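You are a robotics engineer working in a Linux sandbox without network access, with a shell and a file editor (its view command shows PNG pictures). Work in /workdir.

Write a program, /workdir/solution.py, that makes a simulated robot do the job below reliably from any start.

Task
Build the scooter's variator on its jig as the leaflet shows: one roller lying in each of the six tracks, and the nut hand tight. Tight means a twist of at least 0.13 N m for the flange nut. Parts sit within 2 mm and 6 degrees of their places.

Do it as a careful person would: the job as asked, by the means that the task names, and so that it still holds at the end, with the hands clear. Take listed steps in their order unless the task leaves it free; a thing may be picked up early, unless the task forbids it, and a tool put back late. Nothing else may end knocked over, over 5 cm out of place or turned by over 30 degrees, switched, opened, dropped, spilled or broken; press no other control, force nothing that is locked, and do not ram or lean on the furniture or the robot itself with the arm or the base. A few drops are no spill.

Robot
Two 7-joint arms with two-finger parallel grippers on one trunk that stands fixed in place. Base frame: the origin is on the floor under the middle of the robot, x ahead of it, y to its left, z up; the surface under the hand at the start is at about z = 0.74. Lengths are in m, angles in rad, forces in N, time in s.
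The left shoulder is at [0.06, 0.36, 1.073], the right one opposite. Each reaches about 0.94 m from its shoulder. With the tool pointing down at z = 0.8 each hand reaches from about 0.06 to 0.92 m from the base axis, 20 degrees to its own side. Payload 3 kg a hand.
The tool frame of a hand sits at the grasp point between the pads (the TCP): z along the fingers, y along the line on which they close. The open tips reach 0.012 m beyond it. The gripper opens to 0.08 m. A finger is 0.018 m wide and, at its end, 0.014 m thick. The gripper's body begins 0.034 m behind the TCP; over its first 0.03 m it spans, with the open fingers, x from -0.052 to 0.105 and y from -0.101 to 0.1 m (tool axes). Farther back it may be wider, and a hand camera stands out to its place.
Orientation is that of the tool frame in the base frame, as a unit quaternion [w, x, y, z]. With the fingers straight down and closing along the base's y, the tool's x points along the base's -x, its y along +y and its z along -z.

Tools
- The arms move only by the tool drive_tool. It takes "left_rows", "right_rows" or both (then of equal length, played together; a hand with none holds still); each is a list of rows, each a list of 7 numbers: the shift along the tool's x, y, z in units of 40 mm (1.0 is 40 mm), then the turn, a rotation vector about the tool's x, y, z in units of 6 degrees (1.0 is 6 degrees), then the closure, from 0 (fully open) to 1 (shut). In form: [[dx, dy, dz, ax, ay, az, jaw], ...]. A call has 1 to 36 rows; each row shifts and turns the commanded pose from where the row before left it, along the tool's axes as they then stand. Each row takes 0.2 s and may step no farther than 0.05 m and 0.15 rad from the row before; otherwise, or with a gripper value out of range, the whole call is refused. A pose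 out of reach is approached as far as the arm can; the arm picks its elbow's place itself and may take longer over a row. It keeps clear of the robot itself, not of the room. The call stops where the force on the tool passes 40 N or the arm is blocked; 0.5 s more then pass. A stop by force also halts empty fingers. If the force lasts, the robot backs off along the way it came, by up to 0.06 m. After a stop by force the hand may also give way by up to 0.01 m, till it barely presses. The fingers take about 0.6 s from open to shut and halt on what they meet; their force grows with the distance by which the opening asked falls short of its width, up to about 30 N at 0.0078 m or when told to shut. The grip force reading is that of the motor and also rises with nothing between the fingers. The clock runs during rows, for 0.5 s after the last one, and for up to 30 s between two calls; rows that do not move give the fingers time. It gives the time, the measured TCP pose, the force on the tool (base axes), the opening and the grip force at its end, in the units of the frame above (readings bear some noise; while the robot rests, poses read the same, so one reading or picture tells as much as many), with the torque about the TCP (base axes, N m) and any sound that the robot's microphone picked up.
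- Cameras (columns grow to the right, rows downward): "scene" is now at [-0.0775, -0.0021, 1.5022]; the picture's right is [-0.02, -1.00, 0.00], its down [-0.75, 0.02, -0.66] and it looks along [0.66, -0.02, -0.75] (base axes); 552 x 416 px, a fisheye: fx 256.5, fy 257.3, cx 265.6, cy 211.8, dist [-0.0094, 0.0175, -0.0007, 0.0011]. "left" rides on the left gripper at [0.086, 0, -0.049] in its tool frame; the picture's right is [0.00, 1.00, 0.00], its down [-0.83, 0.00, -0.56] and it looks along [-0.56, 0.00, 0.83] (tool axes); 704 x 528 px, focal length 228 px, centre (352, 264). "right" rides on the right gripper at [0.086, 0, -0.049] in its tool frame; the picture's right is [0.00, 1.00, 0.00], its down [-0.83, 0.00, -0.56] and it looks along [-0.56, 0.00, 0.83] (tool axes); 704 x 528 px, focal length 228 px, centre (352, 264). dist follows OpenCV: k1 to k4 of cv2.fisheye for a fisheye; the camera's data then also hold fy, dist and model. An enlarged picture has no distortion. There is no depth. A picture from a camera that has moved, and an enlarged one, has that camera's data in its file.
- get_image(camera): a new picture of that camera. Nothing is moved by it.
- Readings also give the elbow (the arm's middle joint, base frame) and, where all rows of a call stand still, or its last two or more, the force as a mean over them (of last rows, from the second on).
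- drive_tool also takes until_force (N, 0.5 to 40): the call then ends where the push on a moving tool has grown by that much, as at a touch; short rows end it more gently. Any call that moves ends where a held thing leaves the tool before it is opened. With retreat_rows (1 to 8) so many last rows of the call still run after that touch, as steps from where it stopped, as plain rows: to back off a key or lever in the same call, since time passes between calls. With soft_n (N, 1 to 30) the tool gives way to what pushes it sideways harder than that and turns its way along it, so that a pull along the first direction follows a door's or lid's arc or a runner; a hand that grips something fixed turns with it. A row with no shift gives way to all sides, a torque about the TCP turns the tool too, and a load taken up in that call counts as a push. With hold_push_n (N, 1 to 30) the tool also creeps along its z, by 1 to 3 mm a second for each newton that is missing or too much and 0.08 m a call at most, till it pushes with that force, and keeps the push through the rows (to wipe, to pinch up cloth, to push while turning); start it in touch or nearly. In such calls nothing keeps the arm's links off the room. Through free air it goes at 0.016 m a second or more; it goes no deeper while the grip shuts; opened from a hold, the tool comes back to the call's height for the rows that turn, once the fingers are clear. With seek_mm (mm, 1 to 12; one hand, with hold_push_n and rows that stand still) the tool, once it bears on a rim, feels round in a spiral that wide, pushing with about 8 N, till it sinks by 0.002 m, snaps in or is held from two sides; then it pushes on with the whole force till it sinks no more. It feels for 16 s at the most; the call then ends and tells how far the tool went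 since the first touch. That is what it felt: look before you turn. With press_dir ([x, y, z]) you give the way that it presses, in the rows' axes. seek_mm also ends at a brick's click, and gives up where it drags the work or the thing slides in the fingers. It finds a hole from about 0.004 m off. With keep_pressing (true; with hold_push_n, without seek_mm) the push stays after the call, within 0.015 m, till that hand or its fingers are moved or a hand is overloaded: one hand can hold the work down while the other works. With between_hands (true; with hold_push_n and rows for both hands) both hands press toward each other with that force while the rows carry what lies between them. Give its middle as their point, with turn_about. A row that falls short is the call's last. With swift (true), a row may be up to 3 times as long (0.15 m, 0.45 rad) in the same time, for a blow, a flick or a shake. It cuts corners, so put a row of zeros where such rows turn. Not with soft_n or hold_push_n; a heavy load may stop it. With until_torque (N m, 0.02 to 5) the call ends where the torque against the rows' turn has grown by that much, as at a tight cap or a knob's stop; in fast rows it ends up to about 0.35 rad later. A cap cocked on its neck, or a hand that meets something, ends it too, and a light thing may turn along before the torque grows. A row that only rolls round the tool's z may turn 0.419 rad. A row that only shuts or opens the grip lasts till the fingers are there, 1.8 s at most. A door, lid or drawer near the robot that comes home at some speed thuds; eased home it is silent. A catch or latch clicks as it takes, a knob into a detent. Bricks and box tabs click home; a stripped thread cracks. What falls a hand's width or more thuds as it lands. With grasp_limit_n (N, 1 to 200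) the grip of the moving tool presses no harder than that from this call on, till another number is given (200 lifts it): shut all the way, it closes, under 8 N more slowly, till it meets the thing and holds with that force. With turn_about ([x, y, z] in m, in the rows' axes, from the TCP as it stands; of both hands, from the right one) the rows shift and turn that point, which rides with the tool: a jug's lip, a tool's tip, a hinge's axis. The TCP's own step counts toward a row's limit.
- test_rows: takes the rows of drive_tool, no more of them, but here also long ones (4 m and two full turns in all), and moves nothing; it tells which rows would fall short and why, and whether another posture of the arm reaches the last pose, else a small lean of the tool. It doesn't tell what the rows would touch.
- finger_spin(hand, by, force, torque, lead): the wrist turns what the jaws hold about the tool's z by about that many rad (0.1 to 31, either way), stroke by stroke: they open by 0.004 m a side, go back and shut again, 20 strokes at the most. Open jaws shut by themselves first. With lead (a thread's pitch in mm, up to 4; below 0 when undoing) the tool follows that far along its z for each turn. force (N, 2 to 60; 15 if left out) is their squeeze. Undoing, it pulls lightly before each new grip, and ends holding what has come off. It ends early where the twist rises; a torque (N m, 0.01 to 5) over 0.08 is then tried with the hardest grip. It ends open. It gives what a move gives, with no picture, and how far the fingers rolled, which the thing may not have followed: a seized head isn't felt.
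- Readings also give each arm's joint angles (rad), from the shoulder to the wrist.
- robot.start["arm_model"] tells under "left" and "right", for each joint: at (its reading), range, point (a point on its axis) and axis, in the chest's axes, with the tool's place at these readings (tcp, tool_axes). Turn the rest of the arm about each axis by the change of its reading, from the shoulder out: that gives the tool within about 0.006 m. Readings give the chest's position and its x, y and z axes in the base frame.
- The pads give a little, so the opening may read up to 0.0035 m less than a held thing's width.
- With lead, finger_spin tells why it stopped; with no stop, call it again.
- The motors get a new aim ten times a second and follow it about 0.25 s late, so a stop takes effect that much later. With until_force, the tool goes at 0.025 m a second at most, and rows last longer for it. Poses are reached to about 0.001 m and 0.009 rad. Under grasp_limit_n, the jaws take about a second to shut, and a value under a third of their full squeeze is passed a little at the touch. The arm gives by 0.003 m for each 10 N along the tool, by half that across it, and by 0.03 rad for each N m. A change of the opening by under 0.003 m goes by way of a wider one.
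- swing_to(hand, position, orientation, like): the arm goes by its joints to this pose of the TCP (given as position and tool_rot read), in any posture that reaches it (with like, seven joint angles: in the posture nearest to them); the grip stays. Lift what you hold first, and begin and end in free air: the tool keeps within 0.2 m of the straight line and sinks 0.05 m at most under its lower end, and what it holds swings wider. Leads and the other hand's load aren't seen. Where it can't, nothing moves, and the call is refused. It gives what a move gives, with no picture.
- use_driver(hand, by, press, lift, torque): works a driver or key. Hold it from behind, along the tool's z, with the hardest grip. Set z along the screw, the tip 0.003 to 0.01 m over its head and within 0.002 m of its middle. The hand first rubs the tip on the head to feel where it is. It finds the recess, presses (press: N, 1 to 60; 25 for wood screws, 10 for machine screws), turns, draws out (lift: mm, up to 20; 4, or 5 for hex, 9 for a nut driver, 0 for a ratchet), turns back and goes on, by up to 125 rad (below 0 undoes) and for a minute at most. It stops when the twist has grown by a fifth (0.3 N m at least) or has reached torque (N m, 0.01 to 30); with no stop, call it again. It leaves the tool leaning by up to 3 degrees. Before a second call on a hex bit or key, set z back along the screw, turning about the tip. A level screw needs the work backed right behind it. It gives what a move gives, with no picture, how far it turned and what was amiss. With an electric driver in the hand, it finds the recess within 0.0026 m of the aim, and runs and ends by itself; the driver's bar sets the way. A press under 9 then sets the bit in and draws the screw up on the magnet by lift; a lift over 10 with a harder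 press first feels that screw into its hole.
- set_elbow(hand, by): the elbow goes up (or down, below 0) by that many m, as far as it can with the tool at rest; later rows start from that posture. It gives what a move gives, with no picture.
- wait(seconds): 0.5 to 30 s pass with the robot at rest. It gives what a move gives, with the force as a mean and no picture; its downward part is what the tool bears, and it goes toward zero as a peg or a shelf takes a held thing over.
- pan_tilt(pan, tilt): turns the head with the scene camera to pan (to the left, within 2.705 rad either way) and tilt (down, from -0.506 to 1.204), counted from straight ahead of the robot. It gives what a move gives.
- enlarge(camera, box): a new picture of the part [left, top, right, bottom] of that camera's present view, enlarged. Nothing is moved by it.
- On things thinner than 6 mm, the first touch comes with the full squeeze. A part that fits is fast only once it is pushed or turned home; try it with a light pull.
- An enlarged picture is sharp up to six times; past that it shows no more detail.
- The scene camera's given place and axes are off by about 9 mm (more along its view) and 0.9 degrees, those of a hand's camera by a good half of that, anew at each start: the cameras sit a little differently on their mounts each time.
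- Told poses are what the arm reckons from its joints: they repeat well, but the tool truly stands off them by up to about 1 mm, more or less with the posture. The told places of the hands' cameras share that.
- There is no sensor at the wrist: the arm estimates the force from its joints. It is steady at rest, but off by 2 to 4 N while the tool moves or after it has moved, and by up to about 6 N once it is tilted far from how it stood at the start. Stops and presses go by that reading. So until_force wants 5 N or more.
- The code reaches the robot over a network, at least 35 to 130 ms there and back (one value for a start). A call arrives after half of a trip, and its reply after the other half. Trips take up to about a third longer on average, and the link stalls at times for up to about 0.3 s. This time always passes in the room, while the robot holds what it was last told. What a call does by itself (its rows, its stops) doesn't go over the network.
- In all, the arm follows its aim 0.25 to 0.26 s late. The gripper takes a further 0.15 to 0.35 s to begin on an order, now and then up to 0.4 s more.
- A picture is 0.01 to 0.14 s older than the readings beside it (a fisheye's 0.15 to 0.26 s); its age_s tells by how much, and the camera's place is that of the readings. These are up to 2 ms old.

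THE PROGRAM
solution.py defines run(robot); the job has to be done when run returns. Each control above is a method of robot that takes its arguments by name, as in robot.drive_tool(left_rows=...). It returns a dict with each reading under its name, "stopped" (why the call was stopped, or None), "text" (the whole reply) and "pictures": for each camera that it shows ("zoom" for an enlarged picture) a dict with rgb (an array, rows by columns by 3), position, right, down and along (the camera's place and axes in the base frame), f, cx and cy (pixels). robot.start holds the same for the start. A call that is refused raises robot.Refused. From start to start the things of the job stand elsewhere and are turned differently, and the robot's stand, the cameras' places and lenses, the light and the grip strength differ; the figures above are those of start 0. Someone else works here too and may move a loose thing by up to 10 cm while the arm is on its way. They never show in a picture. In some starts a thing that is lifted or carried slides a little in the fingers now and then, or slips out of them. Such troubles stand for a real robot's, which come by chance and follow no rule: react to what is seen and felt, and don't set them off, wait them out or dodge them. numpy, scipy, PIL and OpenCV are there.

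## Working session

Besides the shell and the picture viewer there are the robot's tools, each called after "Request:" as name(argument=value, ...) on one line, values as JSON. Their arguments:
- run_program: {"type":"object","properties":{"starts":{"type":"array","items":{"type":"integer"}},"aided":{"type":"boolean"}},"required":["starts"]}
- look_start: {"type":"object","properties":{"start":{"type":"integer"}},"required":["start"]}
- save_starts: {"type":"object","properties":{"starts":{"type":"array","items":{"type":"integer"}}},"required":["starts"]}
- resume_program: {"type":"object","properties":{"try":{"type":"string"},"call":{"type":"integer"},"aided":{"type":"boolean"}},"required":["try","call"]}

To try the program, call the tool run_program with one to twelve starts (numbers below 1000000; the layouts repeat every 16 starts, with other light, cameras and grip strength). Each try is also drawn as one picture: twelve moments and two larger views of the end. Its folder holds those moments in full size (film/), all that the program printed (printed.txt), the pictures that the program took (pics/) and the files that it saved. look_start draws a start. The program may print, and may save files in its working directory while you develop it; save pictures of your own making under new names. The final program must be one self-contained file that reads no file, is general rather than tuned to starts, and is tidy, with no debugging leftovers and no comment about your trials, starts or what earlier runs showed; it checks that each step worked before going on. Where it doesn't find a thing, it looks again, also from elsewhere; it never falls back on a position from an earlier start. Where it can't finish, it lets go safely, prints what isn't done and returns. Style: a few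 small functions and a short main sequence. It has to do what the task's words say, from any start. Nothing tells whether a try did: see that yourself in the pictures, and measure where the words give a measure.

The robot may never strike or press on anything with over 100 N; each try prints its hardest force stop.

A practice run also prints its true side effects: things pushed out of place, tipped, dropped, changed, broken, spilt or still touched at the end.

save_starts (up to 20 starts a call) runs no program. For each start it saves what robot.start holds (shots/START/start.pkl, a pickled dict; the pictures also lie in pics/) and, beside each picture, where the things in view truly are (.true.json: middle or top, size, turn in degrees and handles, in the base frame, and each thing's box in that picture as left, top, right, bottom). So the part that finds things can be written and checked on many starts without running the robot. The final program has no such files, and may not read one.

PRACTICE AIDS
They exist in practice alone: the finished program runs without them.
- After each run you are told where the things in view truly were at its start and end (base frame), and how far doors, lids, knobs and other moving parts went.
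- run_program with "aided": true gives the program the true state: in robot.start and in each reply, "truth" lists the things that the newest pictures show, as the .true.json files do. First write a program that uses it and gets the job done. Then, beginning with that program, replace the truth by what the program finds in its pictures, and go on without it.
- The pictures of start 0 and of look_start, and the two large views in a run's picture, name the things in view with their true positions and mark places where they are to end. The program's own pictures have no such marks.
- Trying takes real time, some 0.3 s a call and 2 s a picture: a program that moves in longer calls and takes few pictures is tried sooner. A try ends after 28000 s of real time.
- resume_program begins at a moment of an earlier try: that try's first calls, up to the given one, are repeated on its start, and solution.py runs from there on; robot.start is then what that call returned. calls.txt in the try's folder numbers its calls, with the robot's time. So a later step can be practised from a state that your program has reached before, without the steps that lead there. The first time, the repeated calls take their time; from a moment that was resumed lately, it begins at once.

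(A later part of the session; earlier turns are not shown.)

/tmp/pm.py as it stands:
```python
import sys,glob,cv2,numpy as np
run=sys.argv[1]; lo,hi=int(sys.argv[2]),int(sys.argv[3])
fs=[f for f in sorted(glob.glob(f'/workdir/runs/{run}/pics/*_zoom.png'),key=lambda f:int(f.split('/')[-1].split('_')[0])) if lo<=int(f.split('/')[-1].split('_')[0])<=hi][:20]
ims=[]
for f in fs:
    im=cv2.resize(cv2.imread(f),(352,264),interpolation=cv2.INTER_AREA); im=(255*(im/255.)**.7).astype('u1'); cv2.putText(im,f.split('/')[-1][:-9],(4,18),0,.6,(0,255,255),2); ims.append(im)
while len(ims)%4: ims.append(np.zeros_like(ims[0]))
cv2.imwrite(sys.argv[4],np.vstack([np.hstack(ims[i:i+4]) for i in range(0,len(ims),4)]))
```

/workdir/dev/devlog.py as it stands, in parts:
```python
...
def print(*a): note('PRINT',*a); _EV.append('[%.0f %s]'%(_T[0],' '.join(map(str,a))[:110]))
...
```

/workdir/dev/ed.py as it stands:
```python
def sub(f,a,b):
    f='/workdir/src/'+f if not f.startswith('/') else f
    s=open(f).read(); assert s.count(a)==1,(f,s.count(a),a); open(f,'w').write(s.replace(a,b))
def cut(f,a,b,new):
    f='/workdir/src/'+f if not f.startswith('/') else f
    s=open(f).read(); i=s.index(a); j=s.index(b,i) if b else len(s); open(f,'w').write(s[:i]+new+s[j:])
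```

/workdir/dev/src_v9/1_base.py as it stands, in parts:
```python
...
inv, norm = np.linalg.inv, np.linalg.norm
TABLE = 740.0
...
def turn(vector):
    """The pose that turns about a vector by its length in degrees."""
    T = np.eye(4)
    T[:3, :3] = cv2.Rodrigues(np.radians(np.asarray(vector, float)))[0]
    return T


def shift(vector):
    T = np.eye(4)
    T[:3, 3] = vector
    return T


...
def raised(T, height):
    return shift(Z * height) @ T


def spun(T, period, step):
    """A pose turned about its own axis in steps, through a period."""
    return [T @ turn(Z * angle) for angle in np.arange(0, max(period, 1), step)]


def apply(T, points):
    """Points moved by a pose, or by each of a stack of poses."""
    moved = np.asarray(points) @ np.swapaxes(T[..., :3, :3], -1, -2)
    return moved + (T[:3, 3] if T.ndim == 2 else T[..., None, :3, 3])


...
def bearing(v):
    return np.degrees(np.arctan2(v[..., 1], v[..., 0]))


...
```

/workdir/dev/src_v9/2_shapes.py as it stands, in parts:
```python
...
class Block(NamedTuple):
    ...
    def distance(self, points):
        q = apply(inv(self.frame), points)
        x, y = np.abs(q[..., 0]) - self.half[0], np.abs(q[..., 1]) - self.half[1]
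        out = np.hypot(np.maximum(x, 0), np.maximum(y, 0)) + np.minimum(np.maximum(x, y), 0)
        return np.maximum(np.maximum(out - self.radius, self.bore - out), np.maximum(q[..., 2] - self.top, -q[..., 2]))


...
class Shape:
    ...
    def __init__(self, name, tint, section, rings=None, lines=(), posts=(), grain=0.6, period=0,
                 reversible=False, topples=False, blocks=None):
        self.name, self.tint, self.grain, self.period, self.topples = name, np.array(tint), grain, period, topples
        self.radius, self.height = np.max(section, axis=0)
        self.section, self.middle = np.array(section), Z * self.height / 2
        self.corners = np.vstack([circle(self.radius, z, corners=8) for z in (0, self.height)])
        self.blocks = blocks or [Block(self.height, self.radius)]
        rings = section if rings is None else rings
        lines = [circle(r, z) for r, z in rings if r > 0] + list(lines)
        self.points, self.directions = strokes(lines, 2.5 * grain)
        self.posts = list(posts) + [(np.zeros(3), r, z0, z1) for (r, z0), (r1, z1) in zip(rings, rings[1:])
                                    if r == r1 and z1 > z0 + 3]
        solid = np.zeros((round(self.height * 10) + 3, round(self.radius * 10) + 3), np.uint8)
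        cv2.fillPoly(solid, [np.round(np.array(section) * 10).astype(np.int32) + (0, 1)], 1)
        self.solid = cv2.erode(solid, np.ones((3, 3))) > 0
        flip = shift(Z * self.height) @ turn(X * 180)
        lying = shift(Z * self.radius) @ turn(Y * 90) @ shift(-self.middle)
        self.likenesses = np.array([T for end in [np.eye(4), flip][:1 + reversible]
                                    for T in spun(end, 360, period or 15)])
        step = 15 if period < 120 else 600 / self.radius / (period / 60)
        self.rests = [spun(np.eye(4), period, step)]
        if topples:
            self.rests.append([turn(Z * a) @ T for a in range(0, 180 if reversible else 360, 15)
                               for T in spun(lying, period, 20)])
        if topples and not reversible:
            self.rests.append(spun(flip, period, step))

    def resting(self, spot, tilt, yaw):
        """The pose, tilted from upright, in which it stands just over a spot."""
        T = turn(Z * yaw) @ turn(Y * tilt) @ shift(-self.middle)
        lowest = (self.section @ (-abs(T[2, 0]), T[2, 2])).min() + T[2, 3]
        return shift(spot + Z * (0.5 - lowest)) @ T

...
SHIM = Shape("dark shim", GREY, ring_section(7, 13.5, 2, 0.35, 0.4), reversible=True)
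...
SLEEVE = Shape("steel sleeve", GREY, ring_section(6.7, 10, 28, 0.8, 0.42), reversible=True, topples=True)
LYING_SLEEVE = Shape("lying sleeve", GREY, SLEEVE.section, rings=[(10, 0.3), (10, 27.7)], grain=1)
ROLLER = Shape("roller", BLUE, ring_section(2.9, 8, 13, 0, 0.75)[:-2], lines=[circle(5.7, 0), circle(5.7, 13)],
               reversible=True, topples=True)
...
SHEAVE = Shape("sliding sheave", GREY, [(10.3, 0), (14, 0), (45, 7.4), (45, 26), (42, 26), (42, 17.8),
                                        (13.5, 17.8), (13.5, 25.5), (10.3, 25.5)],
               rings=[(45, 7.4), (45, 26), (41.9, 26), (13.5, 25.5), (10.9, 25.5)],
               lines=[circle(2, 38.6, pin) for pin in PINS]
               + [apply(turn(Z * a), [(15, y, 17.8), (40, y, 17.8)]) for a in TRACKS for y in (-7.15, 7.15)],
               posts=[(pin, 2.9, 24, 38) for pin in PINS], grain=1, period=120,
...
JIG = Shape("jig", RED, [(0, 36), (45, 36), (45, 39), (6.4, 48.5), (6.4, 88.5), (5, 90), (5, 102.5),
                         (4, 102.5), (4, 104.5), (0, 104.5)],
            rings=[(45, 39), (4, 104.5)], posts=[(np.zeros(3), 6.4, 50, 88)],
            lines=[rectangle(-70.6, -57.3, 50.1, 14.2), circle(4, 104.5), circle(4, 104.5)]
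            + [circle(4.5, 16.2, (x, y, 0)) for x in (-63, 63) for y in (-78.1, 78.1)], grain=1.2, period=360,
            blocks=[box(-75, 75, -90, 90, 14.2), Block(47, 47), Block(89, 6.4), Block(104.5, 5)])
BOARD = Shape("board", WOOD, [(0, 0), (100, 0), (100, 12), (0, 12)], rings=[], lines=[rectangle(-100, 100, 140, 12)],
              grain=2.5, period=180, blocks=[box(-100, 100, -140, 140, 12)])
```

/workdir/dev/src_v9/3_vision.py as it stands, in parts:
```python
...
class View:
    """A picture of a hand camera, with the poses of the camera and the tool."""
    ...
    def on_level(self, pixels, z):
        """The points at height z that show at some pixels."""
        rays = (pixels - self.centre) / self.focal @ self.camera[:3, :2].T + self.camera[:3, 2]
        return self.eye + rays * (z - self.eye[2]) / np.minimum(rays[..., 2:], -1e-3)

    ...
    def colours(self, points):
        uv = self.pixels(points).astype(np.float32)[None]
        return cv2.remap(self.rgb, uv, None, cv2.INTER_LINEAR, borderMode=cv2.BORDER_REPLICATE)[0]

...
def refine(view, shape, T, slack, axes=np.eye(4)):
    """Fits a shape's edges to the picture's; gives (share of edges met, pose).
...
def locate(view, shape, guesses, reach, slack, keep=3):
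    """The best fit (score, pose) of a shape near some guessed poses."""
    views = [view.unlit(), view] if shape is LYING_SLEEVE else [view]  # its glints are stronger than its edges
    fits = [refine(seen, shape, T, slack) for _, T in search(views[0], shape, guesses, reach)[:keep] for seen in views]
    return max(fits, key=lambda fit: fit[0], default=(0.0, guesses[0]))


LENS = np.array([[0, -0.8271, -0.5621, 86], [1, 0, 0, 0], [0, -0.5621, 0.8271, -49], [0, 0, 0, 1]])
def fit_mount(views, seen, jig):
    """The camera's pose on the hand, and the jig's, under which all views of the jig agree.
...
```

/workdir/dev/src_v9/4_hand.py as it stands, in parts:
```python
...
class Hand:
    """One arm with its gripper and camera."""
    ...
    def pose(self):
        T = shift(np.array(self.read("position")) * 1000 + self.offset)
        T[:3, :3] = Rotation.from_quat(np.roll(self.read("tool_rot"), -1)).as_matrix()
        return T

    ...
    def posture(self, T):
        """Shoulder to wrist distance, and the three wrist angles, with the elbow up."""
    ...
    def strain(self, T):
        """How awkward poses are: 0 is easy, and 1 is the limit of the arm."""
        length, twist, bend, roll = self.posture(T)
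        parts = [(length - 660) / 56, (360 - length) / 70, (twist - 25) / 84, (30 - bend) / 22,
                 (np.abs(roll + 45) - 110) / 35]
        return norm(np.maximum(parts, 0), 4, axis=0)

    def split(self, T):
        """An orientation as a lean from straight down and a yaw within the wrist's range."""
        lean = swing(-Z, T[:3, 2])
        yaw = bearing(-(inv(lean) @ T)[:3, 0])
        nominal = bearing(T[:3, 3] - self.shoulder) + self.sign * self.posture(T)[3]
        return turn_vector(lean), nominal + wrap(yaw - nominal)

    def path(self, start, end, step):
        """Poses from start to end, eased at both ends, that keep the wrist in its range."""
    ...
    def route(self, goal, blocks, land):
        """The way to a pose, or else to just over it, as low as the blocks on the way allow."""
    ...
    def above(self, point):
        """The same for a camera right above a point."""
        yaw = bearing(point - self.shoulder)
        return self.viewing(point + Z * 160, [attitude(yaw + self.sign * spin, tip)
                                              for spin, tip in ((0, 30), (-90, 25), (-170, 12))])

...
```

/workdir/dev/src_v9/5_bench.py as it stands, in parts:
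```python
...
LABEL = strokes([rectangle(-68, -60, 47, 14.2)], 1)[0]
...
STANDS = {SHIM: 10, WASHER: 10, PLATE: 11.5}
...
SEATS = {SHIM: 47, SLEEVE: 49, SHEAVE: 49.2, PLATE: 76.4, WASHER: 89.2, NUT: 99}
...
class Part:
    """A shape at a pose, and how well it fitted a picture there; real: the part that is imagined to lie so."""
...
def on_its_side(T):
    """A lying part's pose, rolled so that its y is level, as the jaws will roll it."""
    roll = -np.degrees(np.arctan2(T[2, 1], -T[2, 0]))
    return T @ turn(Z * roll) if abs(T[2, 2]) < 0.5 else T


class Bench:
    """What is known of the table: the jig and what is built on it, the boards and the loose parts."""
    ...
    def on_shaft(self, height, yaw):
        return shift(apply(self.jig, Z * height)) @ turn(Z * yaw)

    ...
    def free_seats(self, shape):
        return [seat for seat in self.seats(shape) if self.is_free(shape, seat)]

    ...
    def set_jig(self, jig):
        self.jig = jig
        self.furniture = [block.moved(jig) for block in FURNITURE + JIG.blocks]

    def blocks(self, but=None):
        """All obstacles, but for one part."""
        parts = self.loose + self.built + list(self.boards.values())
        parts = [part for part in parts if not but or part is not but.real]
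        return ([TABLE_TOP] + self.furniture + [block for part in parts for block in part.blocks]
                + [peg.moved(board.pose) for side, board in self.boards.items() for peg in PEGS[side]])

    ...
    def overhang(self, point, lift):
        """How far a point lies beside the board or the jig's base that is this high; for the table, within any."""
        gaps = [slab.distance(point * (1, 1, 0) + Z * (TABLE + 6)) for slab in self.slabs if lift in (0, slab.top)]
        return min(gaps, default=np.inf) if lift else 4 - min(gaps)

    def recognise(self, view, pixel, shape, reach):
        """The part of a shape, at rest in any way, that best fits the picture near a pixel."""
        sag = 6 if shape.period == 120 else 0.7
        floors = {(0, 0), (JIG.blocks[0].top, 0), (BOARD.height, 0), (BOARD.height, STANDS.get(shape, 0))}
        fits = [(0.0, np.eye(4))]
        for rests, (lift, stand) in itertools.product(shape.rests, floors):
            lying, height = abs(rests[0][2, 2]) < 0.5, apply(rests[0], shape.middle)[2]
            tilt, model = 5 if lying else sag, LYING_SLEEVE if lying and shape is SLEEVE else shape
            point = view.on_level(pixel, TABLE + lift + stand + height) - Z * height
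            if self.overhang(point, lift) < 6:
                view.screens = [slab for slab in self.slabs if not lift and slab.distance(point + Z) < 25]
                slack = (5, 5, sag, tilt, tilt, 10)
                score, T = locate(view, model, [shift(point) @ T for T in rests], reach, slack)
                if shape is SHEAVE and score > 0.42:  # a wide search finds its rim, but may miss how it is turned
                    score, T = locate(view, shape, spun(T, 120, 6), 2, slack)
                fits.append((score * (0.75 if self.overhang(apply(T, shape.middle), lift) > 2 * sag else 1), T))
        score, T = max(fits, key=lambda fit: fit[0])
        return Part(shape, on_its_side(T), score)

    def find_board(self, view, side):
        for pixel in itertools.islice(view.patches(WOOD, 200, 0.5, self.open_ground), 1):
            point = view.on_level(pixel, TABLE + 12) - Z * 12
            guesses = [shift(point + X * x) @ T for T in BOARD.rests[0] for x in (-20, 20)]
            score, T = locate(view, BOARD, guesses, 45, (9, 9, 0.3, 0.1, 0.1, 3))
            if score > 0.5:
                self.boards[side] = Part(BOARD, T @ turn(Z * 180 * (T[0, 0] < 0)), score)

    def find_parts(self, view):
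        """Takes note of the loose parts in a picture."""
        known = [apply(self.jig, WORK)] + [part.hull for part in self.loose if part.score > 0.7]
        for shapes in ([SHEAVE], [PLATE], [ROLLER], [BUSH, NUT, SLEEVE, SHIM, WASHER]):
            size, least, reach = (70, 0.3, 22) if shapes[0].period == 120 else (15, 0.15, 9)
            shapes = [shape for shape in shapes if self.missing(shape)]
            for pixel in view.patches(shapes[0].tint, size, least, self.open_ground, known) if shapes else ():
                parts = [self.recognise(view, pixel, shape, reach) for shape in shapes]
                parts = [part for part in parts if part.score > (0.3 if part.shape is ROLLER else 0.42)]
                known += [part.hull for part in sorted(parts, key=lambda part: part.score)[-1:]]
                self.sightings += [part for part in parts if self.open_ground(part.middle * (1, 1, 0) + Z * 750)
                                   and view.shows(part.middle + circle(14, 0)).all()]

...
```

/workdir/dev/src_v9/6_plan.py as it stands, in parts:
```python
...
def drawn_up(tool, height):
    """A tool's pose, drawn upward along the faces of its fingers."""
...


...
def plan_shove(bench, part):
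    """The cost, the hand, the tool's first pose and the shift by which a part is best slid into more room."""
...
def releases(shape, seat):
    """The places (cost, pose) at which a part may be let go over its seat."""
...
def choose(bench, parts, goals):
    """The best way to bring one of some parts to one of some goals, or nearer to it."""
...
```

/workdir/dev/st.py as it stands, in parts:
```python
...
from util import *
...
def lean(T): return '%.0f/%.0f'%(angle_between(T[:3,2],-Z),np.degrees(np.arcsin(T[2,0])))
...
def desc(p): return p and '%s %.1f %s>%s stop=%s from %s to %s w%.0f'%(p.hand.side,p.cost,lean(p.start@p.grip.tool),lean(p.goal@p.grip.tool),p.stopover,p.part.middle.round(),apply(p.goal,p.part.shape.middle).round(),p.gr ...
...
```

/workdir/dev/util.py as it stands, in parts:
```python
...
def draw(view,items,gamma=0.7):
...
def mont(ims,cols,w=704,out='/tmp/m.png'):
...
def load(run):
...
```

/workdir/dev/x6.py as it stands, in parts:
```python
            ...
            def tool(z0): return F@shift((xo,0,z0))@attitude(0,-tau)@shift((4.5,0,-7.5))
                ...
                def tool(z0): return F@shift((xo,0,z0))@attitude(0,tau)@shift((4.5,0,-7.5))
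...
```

View /tmp/m.png

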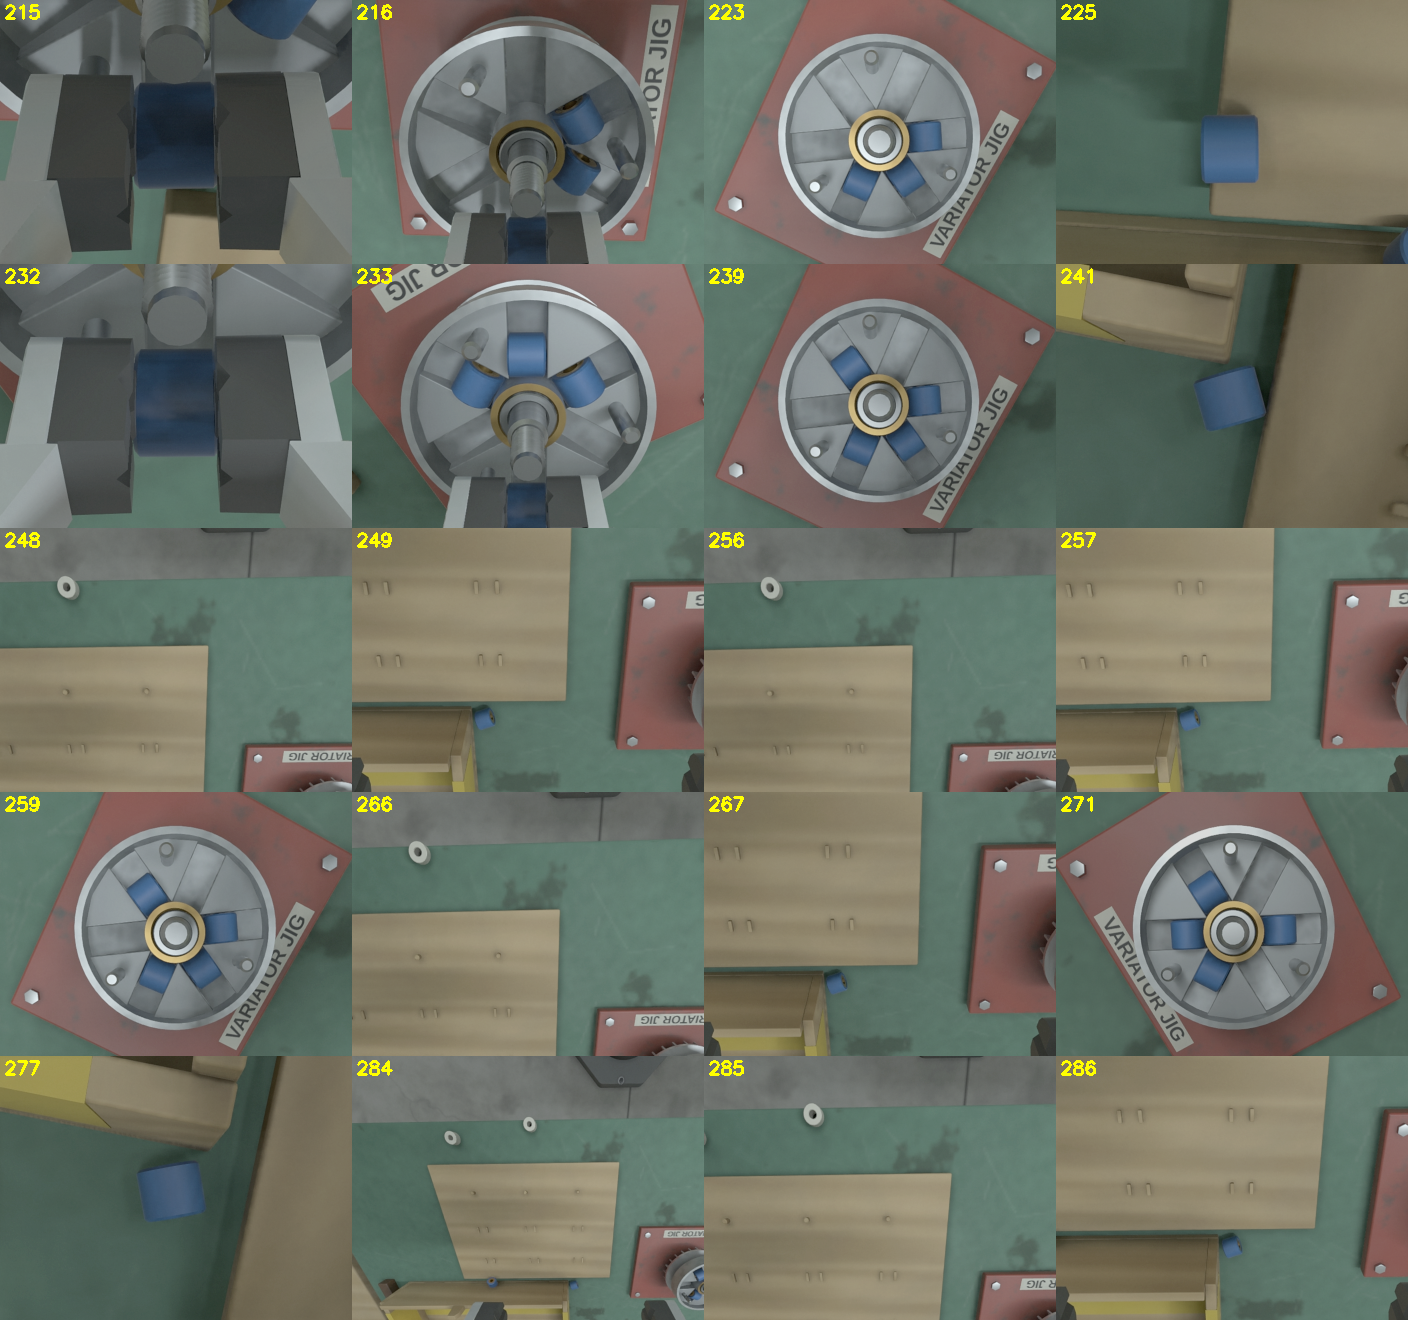

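View /workdir/runs/046_start190/film.png

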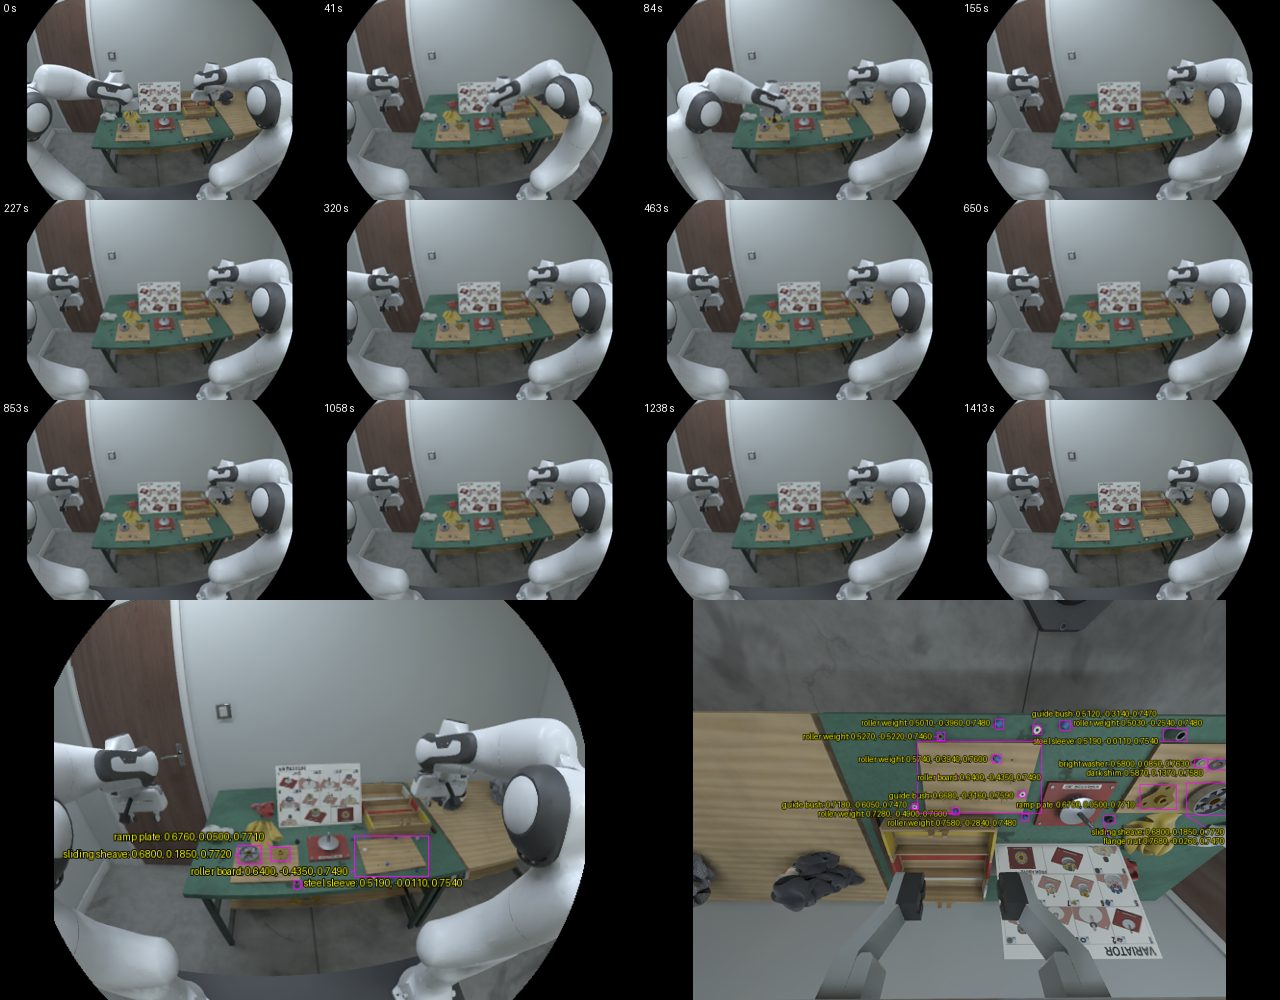

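```bash
cd /workdir && ls runs/046_start190/pics/*.png | xargs -n1 basename | sort -n | sed 's/_zoom.png//' | tr '\n' ' '; python3 /tmp/pm.py 046_start190 62 125 /tmp/m.png
```

```text
000_left.png 000_right.png 000_scene.png 005 006 009 011 014 017 019 022 024 025 026 029 030 032 033 036 037 043 045 048 051 053 056 058 059 060 063 064 067 068 070 071 077 091 092 093 098 100 101 106 107 108 113 114 119 120 121 126 127 132 133 134 139 140 145 146 147 152 153 157 158 160 165 166 171 172 173 178 179 186 187 188 190 195 196 201 202 203 207 208 213 214 215 220 221 226 227 228 232 233 238 239 240 244 245 250 251 252 256 257 262 263 264 268 269 276 277 278 282 284 285 290 291 292 296 297 302 303 304 308 309 313 314 315 320 321 325 326 327 332 333 337 338 339 343 344 349 350 351 355 356 362 363 364 367 371 372 376 377 378 383 384 388 389 390 394 395 400 401 402 407 408 412 413 414 419 420 424 425 426 430 431 435 436 437 442 443 449 450 451 455 457 458 463 464 465 469 470 474 475 476 480 481 486 487 488 492 493 497 498 499 503 504 509 510 511 515 516 520 521 522 526 527 534 535 536 538 542 543 547 548 549 553 554 559 560 561 565 566 570 571 572 574 575 579 580 585 586 587 591 592 596 597 598 603 604 610 611 612 617 619 620 624 625 626 630 631 635 636 637 641 642 647 648 649 653 654 658 659 660 664 665 669 670 671 676 677 681 682 683 687 688 
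```

View /tmp/m.png

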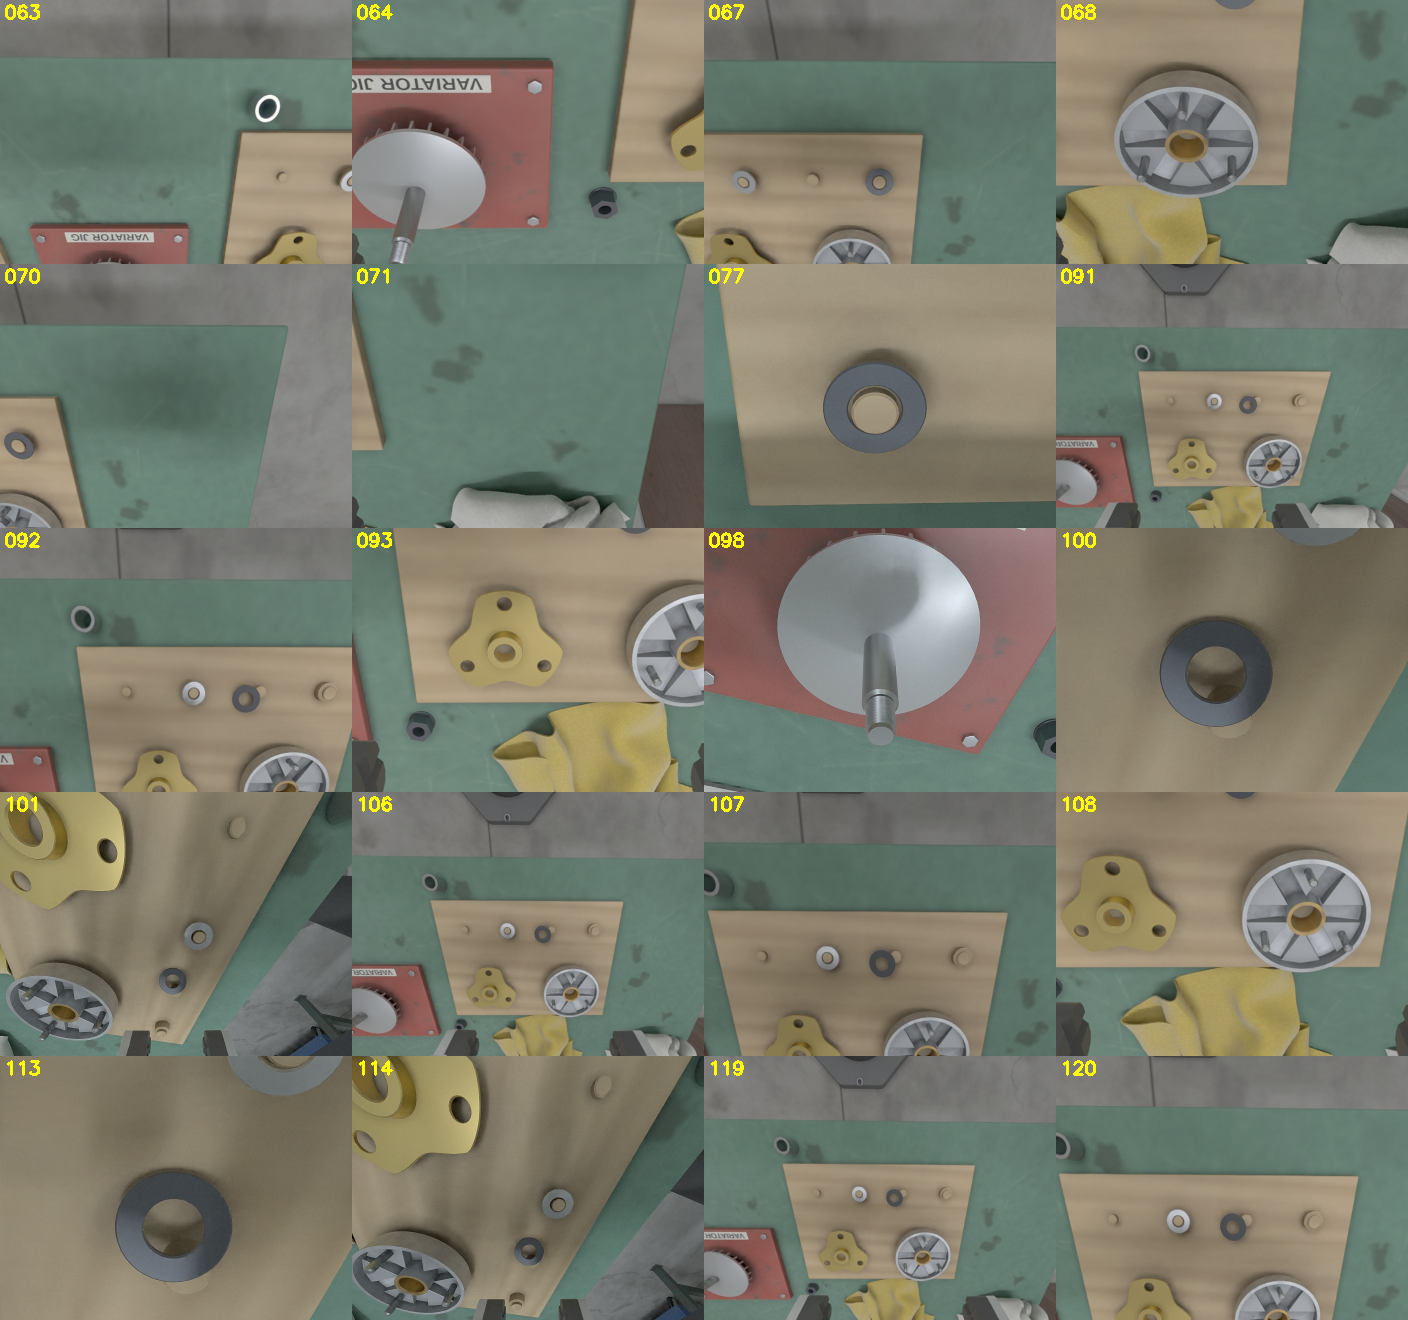

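```bash
cd /workdir && export OMP_NUM_THREADS=1 && cat runs/046_start197/pics/241_zoom.json; echo; cat > dev/clean.py <<'EOF'
# rebuild views and the bench from a clean run's pics
import sys,json; sys.path.insert(0,'/workdir/dev')
from util import *
from st import *
def pics(run):
    out={}
    for f in glob.glob(f'/workdir/runs/{run}/pics/*_zoom.json'):
        d=json.load(open(f)); d['file']=f[:-4]+'png'; out[int(f.split('/')[-1].split('_')[0])]=d
    return dict(sorted(out.items()))
def view(d,mount=LENS,white=np.ones(3),gap=80,offset=np.zeros(3)):
    d=dict(d,rgb=np.ascontiguousarray(cv2.imread(d['file'])[...,::-1]))
    C=np.eye(4); C[:3,:3]=Rotation.from_matrix(np.array([d['right'],d['down'],d['along']]).T).as_matrix(); C[:3,3]=np.array(d['position'])*1000
    return View(d,shift(offset)@C@inv(LENS),mount,gap,white)
def cal(P,ids,jig):
    views,seen=[],[]; slack=(9,9,9,2,2,2)
    for k in ids:
        v=view(P[k]); _,T=locate(v,JIG,[jig@turn(Z*a) for a in (-2,0,2)],25,slack); s,T=refine(v,JIG,T,slack)
        if s>.6: views.append(v); seen.append(T)
    white=np.percentile(views[-1].colours(apply(seen[-1],LABEL)),75,axis=0)
    mount,j=fit_mount(views,seen,jig); print(len(views),j[:3,3],bearing(j[:3,0]))
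    return dict(mount=mount,white=white,offset=(jig-j)[:3,3])
EOF
cat > /tmp/c197.py <<'EOF'
import sys; sys.path.insert(0,'/workdir/dev')
from clean import *
P=pics('046_start197'); K=list(P); print(K[:30])
jig=shift((715,-10,740)); c=cal(P,K[2:8],jig)
B=Bench([Hand(R,'right'),Hand(R,'left')]); B.set_jig(jig); B.hands[0].mount=c['mount']
B.boards={-1:Part(BOARD,shift((640,-285,740)))}
B.built=[Part(s,B.on_shaft(SEATS[s],164)) for s in (SHIM,SLEEVE,SHEAVE)]
seats=B.seats(ROLLER)
for xy in ((695,-5),(710,11),(700,-25),(736,-16)):
    B.built.append(Part(ROLLER,min(seats,key=lambda T:norm(apply(T,ROLLER.middle)[:2]-xy))))
for k in (241,277,301,312,336):
    v=view(P[k],**c); B.sightings=[]; B.find_parts(v); print(k,v.tool[:3,3],lean(v.tool),[(p.shape.name,p.score,p.middle) for p in B.loose])
    parts=[p for p in B.loose if p.shape is ROLLER]
    if not parts: continue
    goals=[pl for seat in B.free_seats(ROLLER) for pl in releases(ROLLER,seat)]
    p=choose(B,parts,goals); print(desc(p))
    if p:
        h=p.hand; h.aim=v.tool; h.reading=dict(h.reading,right_width=.02); h.jaw=.75
        for g in (p.start@p.grip.tool@shift(-Z*60),drawn_up(p.start@p.grip.tool,35)):
            r=np.array(h.route(g,B.blocks(),True)); print(r[:,2,3].round(),h.strain(r).round(2), g[:3,3],g[:3,2])
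EOF
python3 /tmp/c197.py
```

```text
{"position": [0.751, -0.2175, 0.9062], "right": [-0.9792, -0.2029, -0.0048], "down": [-0.2011, 0.9666, 0.159], "along": [-0.0277, 0.1566, -0.9872], "f": 1249.2, "cx": 341.0, "cy": 468.6, "age_s": 0.09}
[5, 6, 10, 12, 15, 18, 20, 23, 25, 26, 27, 30, 31, 33, 34, 37, 38, 44, 46, 49, 52, 54, 57, 59, 60, 61, 64, 65, 67, 68]
6 [715.53 -10.92 740.55] 0.10065324936377132
241 [ 739.25 -160.53  824.85] 25/25 [('roller', np.float64(0.6916166557736012), array([ 750.04, -216.22,  748.27]))]
None
277 [ 748.79 -157.44  823.82] 25/25 [('roller', np.float64(0.6796639189469932), array([ 759.92, -213.03,  748.22]))]
None
301 [680.46 -57.43 880.01] 25/25 []
312 [690.29  40.63 888.35] 25/25 []
336 [678.53 -57.89 880.65] 25/25 []
```

```bash
cd /workdir && export OMP_NUM_THREADS=1 && cat > /tmp/c197.py <<'EOF'
import sys; sys.path.insert(0,'/workdir/dev')
from clean import *
P=pics('046_start197'); K=list(P)
jig=shift((715,-10,740)); c=cal(P,K[2:8],jig)
def mk():
    B=Bench([Hand(R,'right'),Hand(R,'left')]); B.set_jig(jig); B.hands[0].mount=c['mount']
    B.boards={-1:Part(BOARD,shift((640,-285,740)))}
    B.built=[Part(s,B.on_shaft(SEATS[s],164)) for s in (SHIM,SLEEVE,SHEAVE)]
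    seats=B.seats(ROLLER)
    for xy in ((695,-5),(710,11),(700,-25),(736,-16)):
        B.built.append(Part(ROLLER,min(seats,key=lambda T:norm(apply(T,ROLLER.middle)[:2]-xy))))
    return B
if __name__=='__main__':
  for ks in ((248,249),(256,257),(266,267),(277,),(285,286),(296,297),(320,321),(323,),(346,347),(349,)):
    B=mk()
    for k in ks: v=view(P[k],**c); B.find_parts(v)
    print(k,v.tool[:3,3],lean(v.tool),[(p.shape.name,round(p.score,2),p.middle) for p in B.loose if p.shape is ROLLER])
    parts=[p for p in B.loose if p.shape is ROLLER]
    if not parts: continue
    goals=[pl for seat in B.free_seats(ROLLER) for pl in releases(ROLLER,seat)]
    p=choose(B,parts,goals); print('  ',desc(p))
    if p:
        h=p.hand; h.aim=v.tool; h.reading=dict(h.reading,right_width=.02,left_width=.02); h.jaw=.75
        for g in (p.start@p.grip.tool@shift(-Z*60),drawn_up(p.start@p.grip.tool,35)):
            r=np.array(h.route(g,B.blocks(),True)); print('    ',r[:,2,3].round(),h.strain(r).round(2), g[:3,3],g[:3,2],g[:3,0])
EOF
python3 /tmp/c197.py
```

```text
6 [715.53 -10.92 740.55] 0.10065324936377132
249 [ 621.66 -174.83  966.29] 10/10 [('roller', np.float64(0.58), array([ 760.07, -212.87,  748.04]))]
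   None
257 [ 622.83 -175.6   966.66] 10/10 [('roller', np.float64(0.6), array([ 760.  , -213.01,  748.02]))]
   None
267 [ 622.81 -175.83  964.45] 10/10 [('roller', np.float64(0.56), array([ 759.66, -212.65,  748.05]))]
   None
277 [ 748.79 -157.44  823.82] 25/25 [('roller', np.float64(0.68), array([ 759.92, -213.03,  748.22]))]
   None
286 [ 619.81 -211.39  966.51] 10/10 [('roller', np.float64(0.59), array([ 759.62, -212.93,  748.01]))]
   None
297 [ 622.39 -212.11  965.41] 10/10 [('roller', np.float64(0.58), array([ 759.83, -212.89,  748.03]))]
   None
321 [ 622.51 -211.7   966.81] 10/10 [('roller', np.float64(0.56), array([ 759.58, -212.97,  748.01]))]
   None
323 [690.92  39.73 888.78] 25/25 []
347 [ 620.51 -211.2   968.3 ] 10/10 [('roller', np.float64(0.57), array([ 759.86, -213.05,  747.99]))]
   None
349 [689.73  40.51 889.91] 25/25 []
```

```bash
cd /workdir && export OMP_NUM_THREADS=1 && cat > /tmp/c197b.py <<'EOF'
import sys; sys.path.insert(0,'/tmp')
from c197 import *
B=mk()
for k in K:
    if 150<k<241 and P[k]['f']<900 and P[k]['position'][1]<-0.15:
        B.sightings=[]; B.find_parts(view(P[k],**c)); print(k,round(P[k]['f']),[(p.shape.name,round(p.score,2),p.middle.round()) for p in B.loose if p.shape is ROLLER])
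def show(h,g,start):
    h.aim=start; h.reading=dict(h.reading,right_width=.02,left_width=.02); h.jaw=.75
    r=np.array(h.route(g,B.blocks(),True)); print('    ',h.side,r[:,2,3].round(),h.strain(r).round(2), g[:3,3],g[:3,2],g[:3,0],np.round(h.posture(g)))
for sb in (0,1,2,4,4):
    B=mk(); B.setbacks=sb; B.chance=np.random.default_rng(sb+int(time.time()*1000)%100)
    B.find_parts(view(P[277],**c))
    B.sightings.append(Part(ROLLER,on_its_side(ROLLER.resting(np.array([743,-368,750.5]),90,-102+90)),.6))
    parts=[p for p in B.loose if p.shape is ROLLER]
    goals=[pl for seat in B.free_seats(ROLLER) for pl in releases(ROLLER,seat)]
    p=choose(B,parts,goals); print(sb,desc(p))
    st=view(P[259],**c).tool
    if p: show(p.hand,p.start@p.grip.tool@shift(-Z*60),st)
    else:
        for part in parts:
            cost,h,tool,way=plan_shove(B,part); print('  shove',part.middle,cost,way)
            show(B.hands[0],B.hands[0].above(part.middle),st)
            if h: show(h,raised(tool,30),st)
EOF
python3 /tmp/c197b.py
```

```text
6 [715.53 -10.92 740.55] 0.10065324936377132
180 350 [('roller', np.float64(0.67), array([618., -21., 748.])), ('roller', np.float64(0.65), array([ 549., -372.,  760.]))]
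181 542 []
182 815 [('roller', np.float64(0.57), array([ 750., -216.,  748.]))]
0 right 23.3 15/15>15/15 stop=True from [ 743. -368.  759.] to [575.   5. 748.] w17
     right [889. 889. 889. 887. 884. 881. 877. 873. 870. 866. 863. 862. 861. 861. 845. 829.] [0.23 0.06 0.02 0.02 0.02 0.02 0.01 0.   0.04 0.2  0.31 0.41 0.61 0.76 0.78 0.8 ] [ 724.37 -368.    828.55] [ 0.26 -0.   -0.97] [ 0.97 -0.    0.26] [ 530.    1.   18. -181.]
1 right 24.1 15/15>15/15 stop=True from [ 743. -368.  759.] to [575. -10. 748.] w17
     right [889. 889. 889. 887. 884. 881. 877. 873. 870. 866. 863. 862. 861. 861. 845. 829.] [0.23 0.06 0.02 0.02 0.02 0.02 0.01 0.   0.04 0.2  0.31 0.41 0.61 0.76 0.78 0.8 ] [ 724.37 -368.    828.55] [ 0.26 -0.   -0.97] [ 0.97 -0.    0.26] [ 530.    1.   18. -181.]
2 right 25.3 15/15>15/15 stop=True from [ 743. -368.  759.] to [575.  35. 748.] w17
     right [889. 889. 889. 887. 884. 881. 877. 873. 870. 866. 863. 862. 861. 861. 845. 829.] [0.23 0.06 0.02 0.02 0.02 0.02 0.01 0.   0.04 0.2  0.31 0.41 0.61 0.76 0.78 0.8 ] [ 724.37 -368.    828.55] [ 0.26 -0.   -0.97] [ 0.97 -0.    0.26] [ 530.    1.   18. -181.]
4 right 25.7 15/15>15/15 stop=True from [ 743. -368.  759.] to [575. -25. 748.] w17
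     right [889. 889. 889. 887. 884. 881. 877. 873. 870. 866. 863. 862. 861. 861. 845. 829.] [0.23 0.06 0.02 0.02 0.02 0.02 0.01 0.   0.04 0.2  0.31 0.41 0.61 0.76 0.78 0.8 ] [ 724.37 -368.    828.55] [ 0.26 -0.   -0.97] [ 0.97 -0.    0.26] [ 530.    1.   18. -181.]
4 right 26.5 15/15>15/15 stop=True from [ 743. -368.  759.] to [575. -40. 748.] w17
     right [889. 889. 889. 887. 884. 881. 877. 873. 870. 866. 863. 862. 861. 861. 845. 829.] [0.23 0.06 0.02 0.02 0.02 0.02 0.01 0.   0.04 0.2  0.31 0.41 0.61 0.76 0.78 0.8 ] [ 724.37 -368.    828.55] [ 0.26 -0.   -0.97] [ 0.97 -0.    0.26] [ 530.    1.   18. -181.]
```

```bash
cd /workdir && export OMP_NUM_THREADS=1 && python3 - <<'EOF'
import sys; sys.path.insert(0,'dev')
from ed import sub,cut
sub('2_shapes.py','''            self.rests.append(spun(flip, period, step))
''','''            self.rests.append(spun(flip, period, step))
        self.leanings = [[self.resting(Z * -0.5, tilt, yaw) @ T for yaw in range(0, 360, 30)
                          for T in spun(np.eye(4), period, 20)] for tilt in (20, 40)[:1 + (period < 120)]]
''')
cut('5_bench.py','    def recognise(','    def find_board(','''    def fit_rest(self, view, pixel, shape, reach, rests, sag, tilt):
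        """The best fit near a pixel of a shape in one of some poses, on whichever floor.

        sag, tilt: by how much its height and its lean may differ from theirs."""
        floors = {(0, 0), (JIG.blocks[0].top, 0), (BOARD.height, 0), (BOARD.height, STANDS.get(shape, 0))}
        lying, height = abs(rests[0][2, 2]) < 0.5, apply(rests[0], shape.middle)[2]
        model, tilt = LYING_SLEEVE if lying and shape is SLEEVE else shape, 5 if lying else tilt
        slack, fits = (5, 5, sag, tilt, tilt, 10), [(0.0, np.eye(4))]
        for lift, stand in floors:
            point = view.on_level(pixel, TABLE + lift + stand + height) - Z * height
            if self.overhang(point, lift) < 6:
                view.screens = [slab for slab in self.slabs if not lift and slab.distance(point + Z) < 25]
                score, T = locate(view, model, [shift(point) @ T for T in rests], reach, slack)
                if shape is SHEAVE and score > 0.42:  # a wide search finds its rim, but may miss how it is turned
                    score, T = locate(view, shape, spun(T, 120, 6), 2, slack)
                fits.append((score * (0.75 if self.overhang(apply(T, shape.middle), lift) > 2 * sag else 1), T))
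        score, T = max(fits, key=lambda fit: fit[0])
        return Part(shape, on_its_side(T), score)

    def recognise(self, view, pixel, shapes, reach):
        """The parts of some shapes, at rest in any way, that best fit the picture near a pixel."""
        sag = 6 if shapes[0].period == 120 else 0.7
        fits = {shape: [self.fit_rest(view, pixel, shape, reach, rests, sag, sag) for rests in shape.rests]
                for shape in shapes}
        if self.setbacks and max(part.score for shape in shapes for part in fits[shape]) < 0.5:
            for shape in shapes:  # what has fallen may lean on something
                fits[shape] += [self.fit_rest(view, pixel, shape, reach, rests, max(sag, 1.5), 10)
                                for rests in shape.leanings]
        return [max(parts, key=lambda part: part.score) for parts in fits.values()]

''')
sub('5_bench.py','''                parts = [self.recognise(view, pixel, shape, reach) for shape in shapes]
                parts = [part for part in parts if part.score > (0.3 if part.shape is ROLLER else 0.42)]
''','''                parts = [part for part in self.recognise(view, pixel, shapes, reach)
                         if part.score > (0.3 if part.shape is ROLLER else 0.42)]
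''')
EOF
cat > /tmp/c190.py <<'EOF'
import sys; sys.path.insert(0,'/workdir/dev')
from clean import *
P=pics('046_start190'); K=list(P)
jig=shift((715,-160,740)); c=cal(P,[43,45,48,51,53,56],jig)
def mk(sb=1):
    B=Bench([Hand(R,'right'),Hand(R,'left')]); B.set_jig(jig); B.hands[1].mount=c['mount']; B.setbacks=sb
    B.boards={1:Part(BOARD,shift((640,115,740))),-1:Part(BOARD,shift((640,-435,740)))}
    return B
if __name__=='__main__':
  ims=[]
  for k in (92,107,120,100,113,126,139,152,165,178,195,207,101):
   for sb in (0,1):
    B=mk(sb); v=view(P[k],**c,gap=34); t=time.process_time(); B.find_parts(v); t=time.process_time()-t
    print(k,sb,'%.1fs'%t,round(P[k]['f']),[(p.shape.name[-5:],round(float(p.score),2),p.middle.round(1),p.pose[:3,2].round(2)) for p in B.sightings if norm(p.middle[:2]-(587,137))<20])
   v.screens=[]; ims.append(draw(v,[(p.shape,p.pose) for p in B.loose]))
  mont(ims[:12],4,350)
EOF
python3 /tmp/c190.py
```

```text
6 [ 714.31 -158.35  739.65] 1.0263063675225446
92 0 0.9s 542 [(' shim', 0.67, array([584. , 133.9, 762.8]), array([-0., -0.,  1.]))]
92 1 1.1s 542 [(' shim', 0.67, array([584. , 133.9, 762.8]), array([-0., -0.,  1.]))]
107 0 0.8s 540 [('e nut', 0.46, array([583.2, 134.2, 759.1]), array([ 0., -0., -1.])), (' shim', 0.6, array([586.5, 135.5, 752.8]), array([ 0., -0.,  1.]))]
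107 1 0.8s 540 [('e nut', 0.46, array([583.2, 134.2, 759.1]), array([ 0., -0., -1.])), (' shim', 0.6, array([586.5, 135.5, 752.8]), array([ 0., -0.,  1.]))]
120 0 1.1s 544 [('e nut', 0.42, array([583.8, 134.2, 759.1]), array([ 0., -0., -1.])), (' shim', 0.61, array([586.8, 135.6, 752.8]), array([-0., -0.,  1.]))]
120 1 1.5s 544 [('e nut', 0.42, array([583.8, 134.2, 759.1]), array([ 0., -0., -1.])), (' shim', 0.61, array([586.8, 135.6, 752.8]), array([-0., -0.,  1.]))]
100 0 1.0s 1224 []
100 1 0.8s 1224 [(' shim', 0.66, array([587.7, 141.2, 770.3]), array([ 0.13, -0.34,  0.93]))]
113 0 1.0s 1219 []
113 1 0.8s 1219 [(' shim', 0.62, array([587.8, 141.2, 770.4]), array([ 0.12, -0.34,  0.93]))]
126 0 1.1s 1219 []
126 1 0.9s 1219 [(' shim', 0.62, array([587.5, 141.4, 770.4]), array([ 0.14, -0.34,  0.93]))]
139 0 1.0s 1255 []
139 1 0.8s 1255 [(' shim', 0.67, array([589.1, 140.9, 770.6]), array([ 0.11, -0.34,  0.93]))]
152 0 1.1s 1203 []
152 1 0.9s 1203 [(' shim', 0.61, array([587.7, 140.9, 770.6]), array([ 0.11, -0.34,  0.93]))]
165 0 1.0s 1280 []
165 1 0.8s 1280 [(' shim', 0.66, array([589.2, 141.1, 770.6]), array([ 0.11, -0.34,  0.93]))]
178 0 1.0s 1262 []
178 1 0.8s 1262 [(' shim', 0.65, array([589.3, 141.2, 770.6]), array([ 0.11, -0.34,  0.93]))]
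195 0 0.9s 1254 []
195 1 0.8s 1254 [(' shim', 0.65, array([589. , 141.1, 770.6]), array([ 0.11, -0.35,  0.93]))]
207 0 1.0s 1236 []
207 1 0.9s 1236 [(' shim', 0.63, array([587.5, 141.4, 770.4]), array([ 0.13, -0.35,  0.93]))]
101 0 2.7s 302 []
101 1 6.6s 302 []
```

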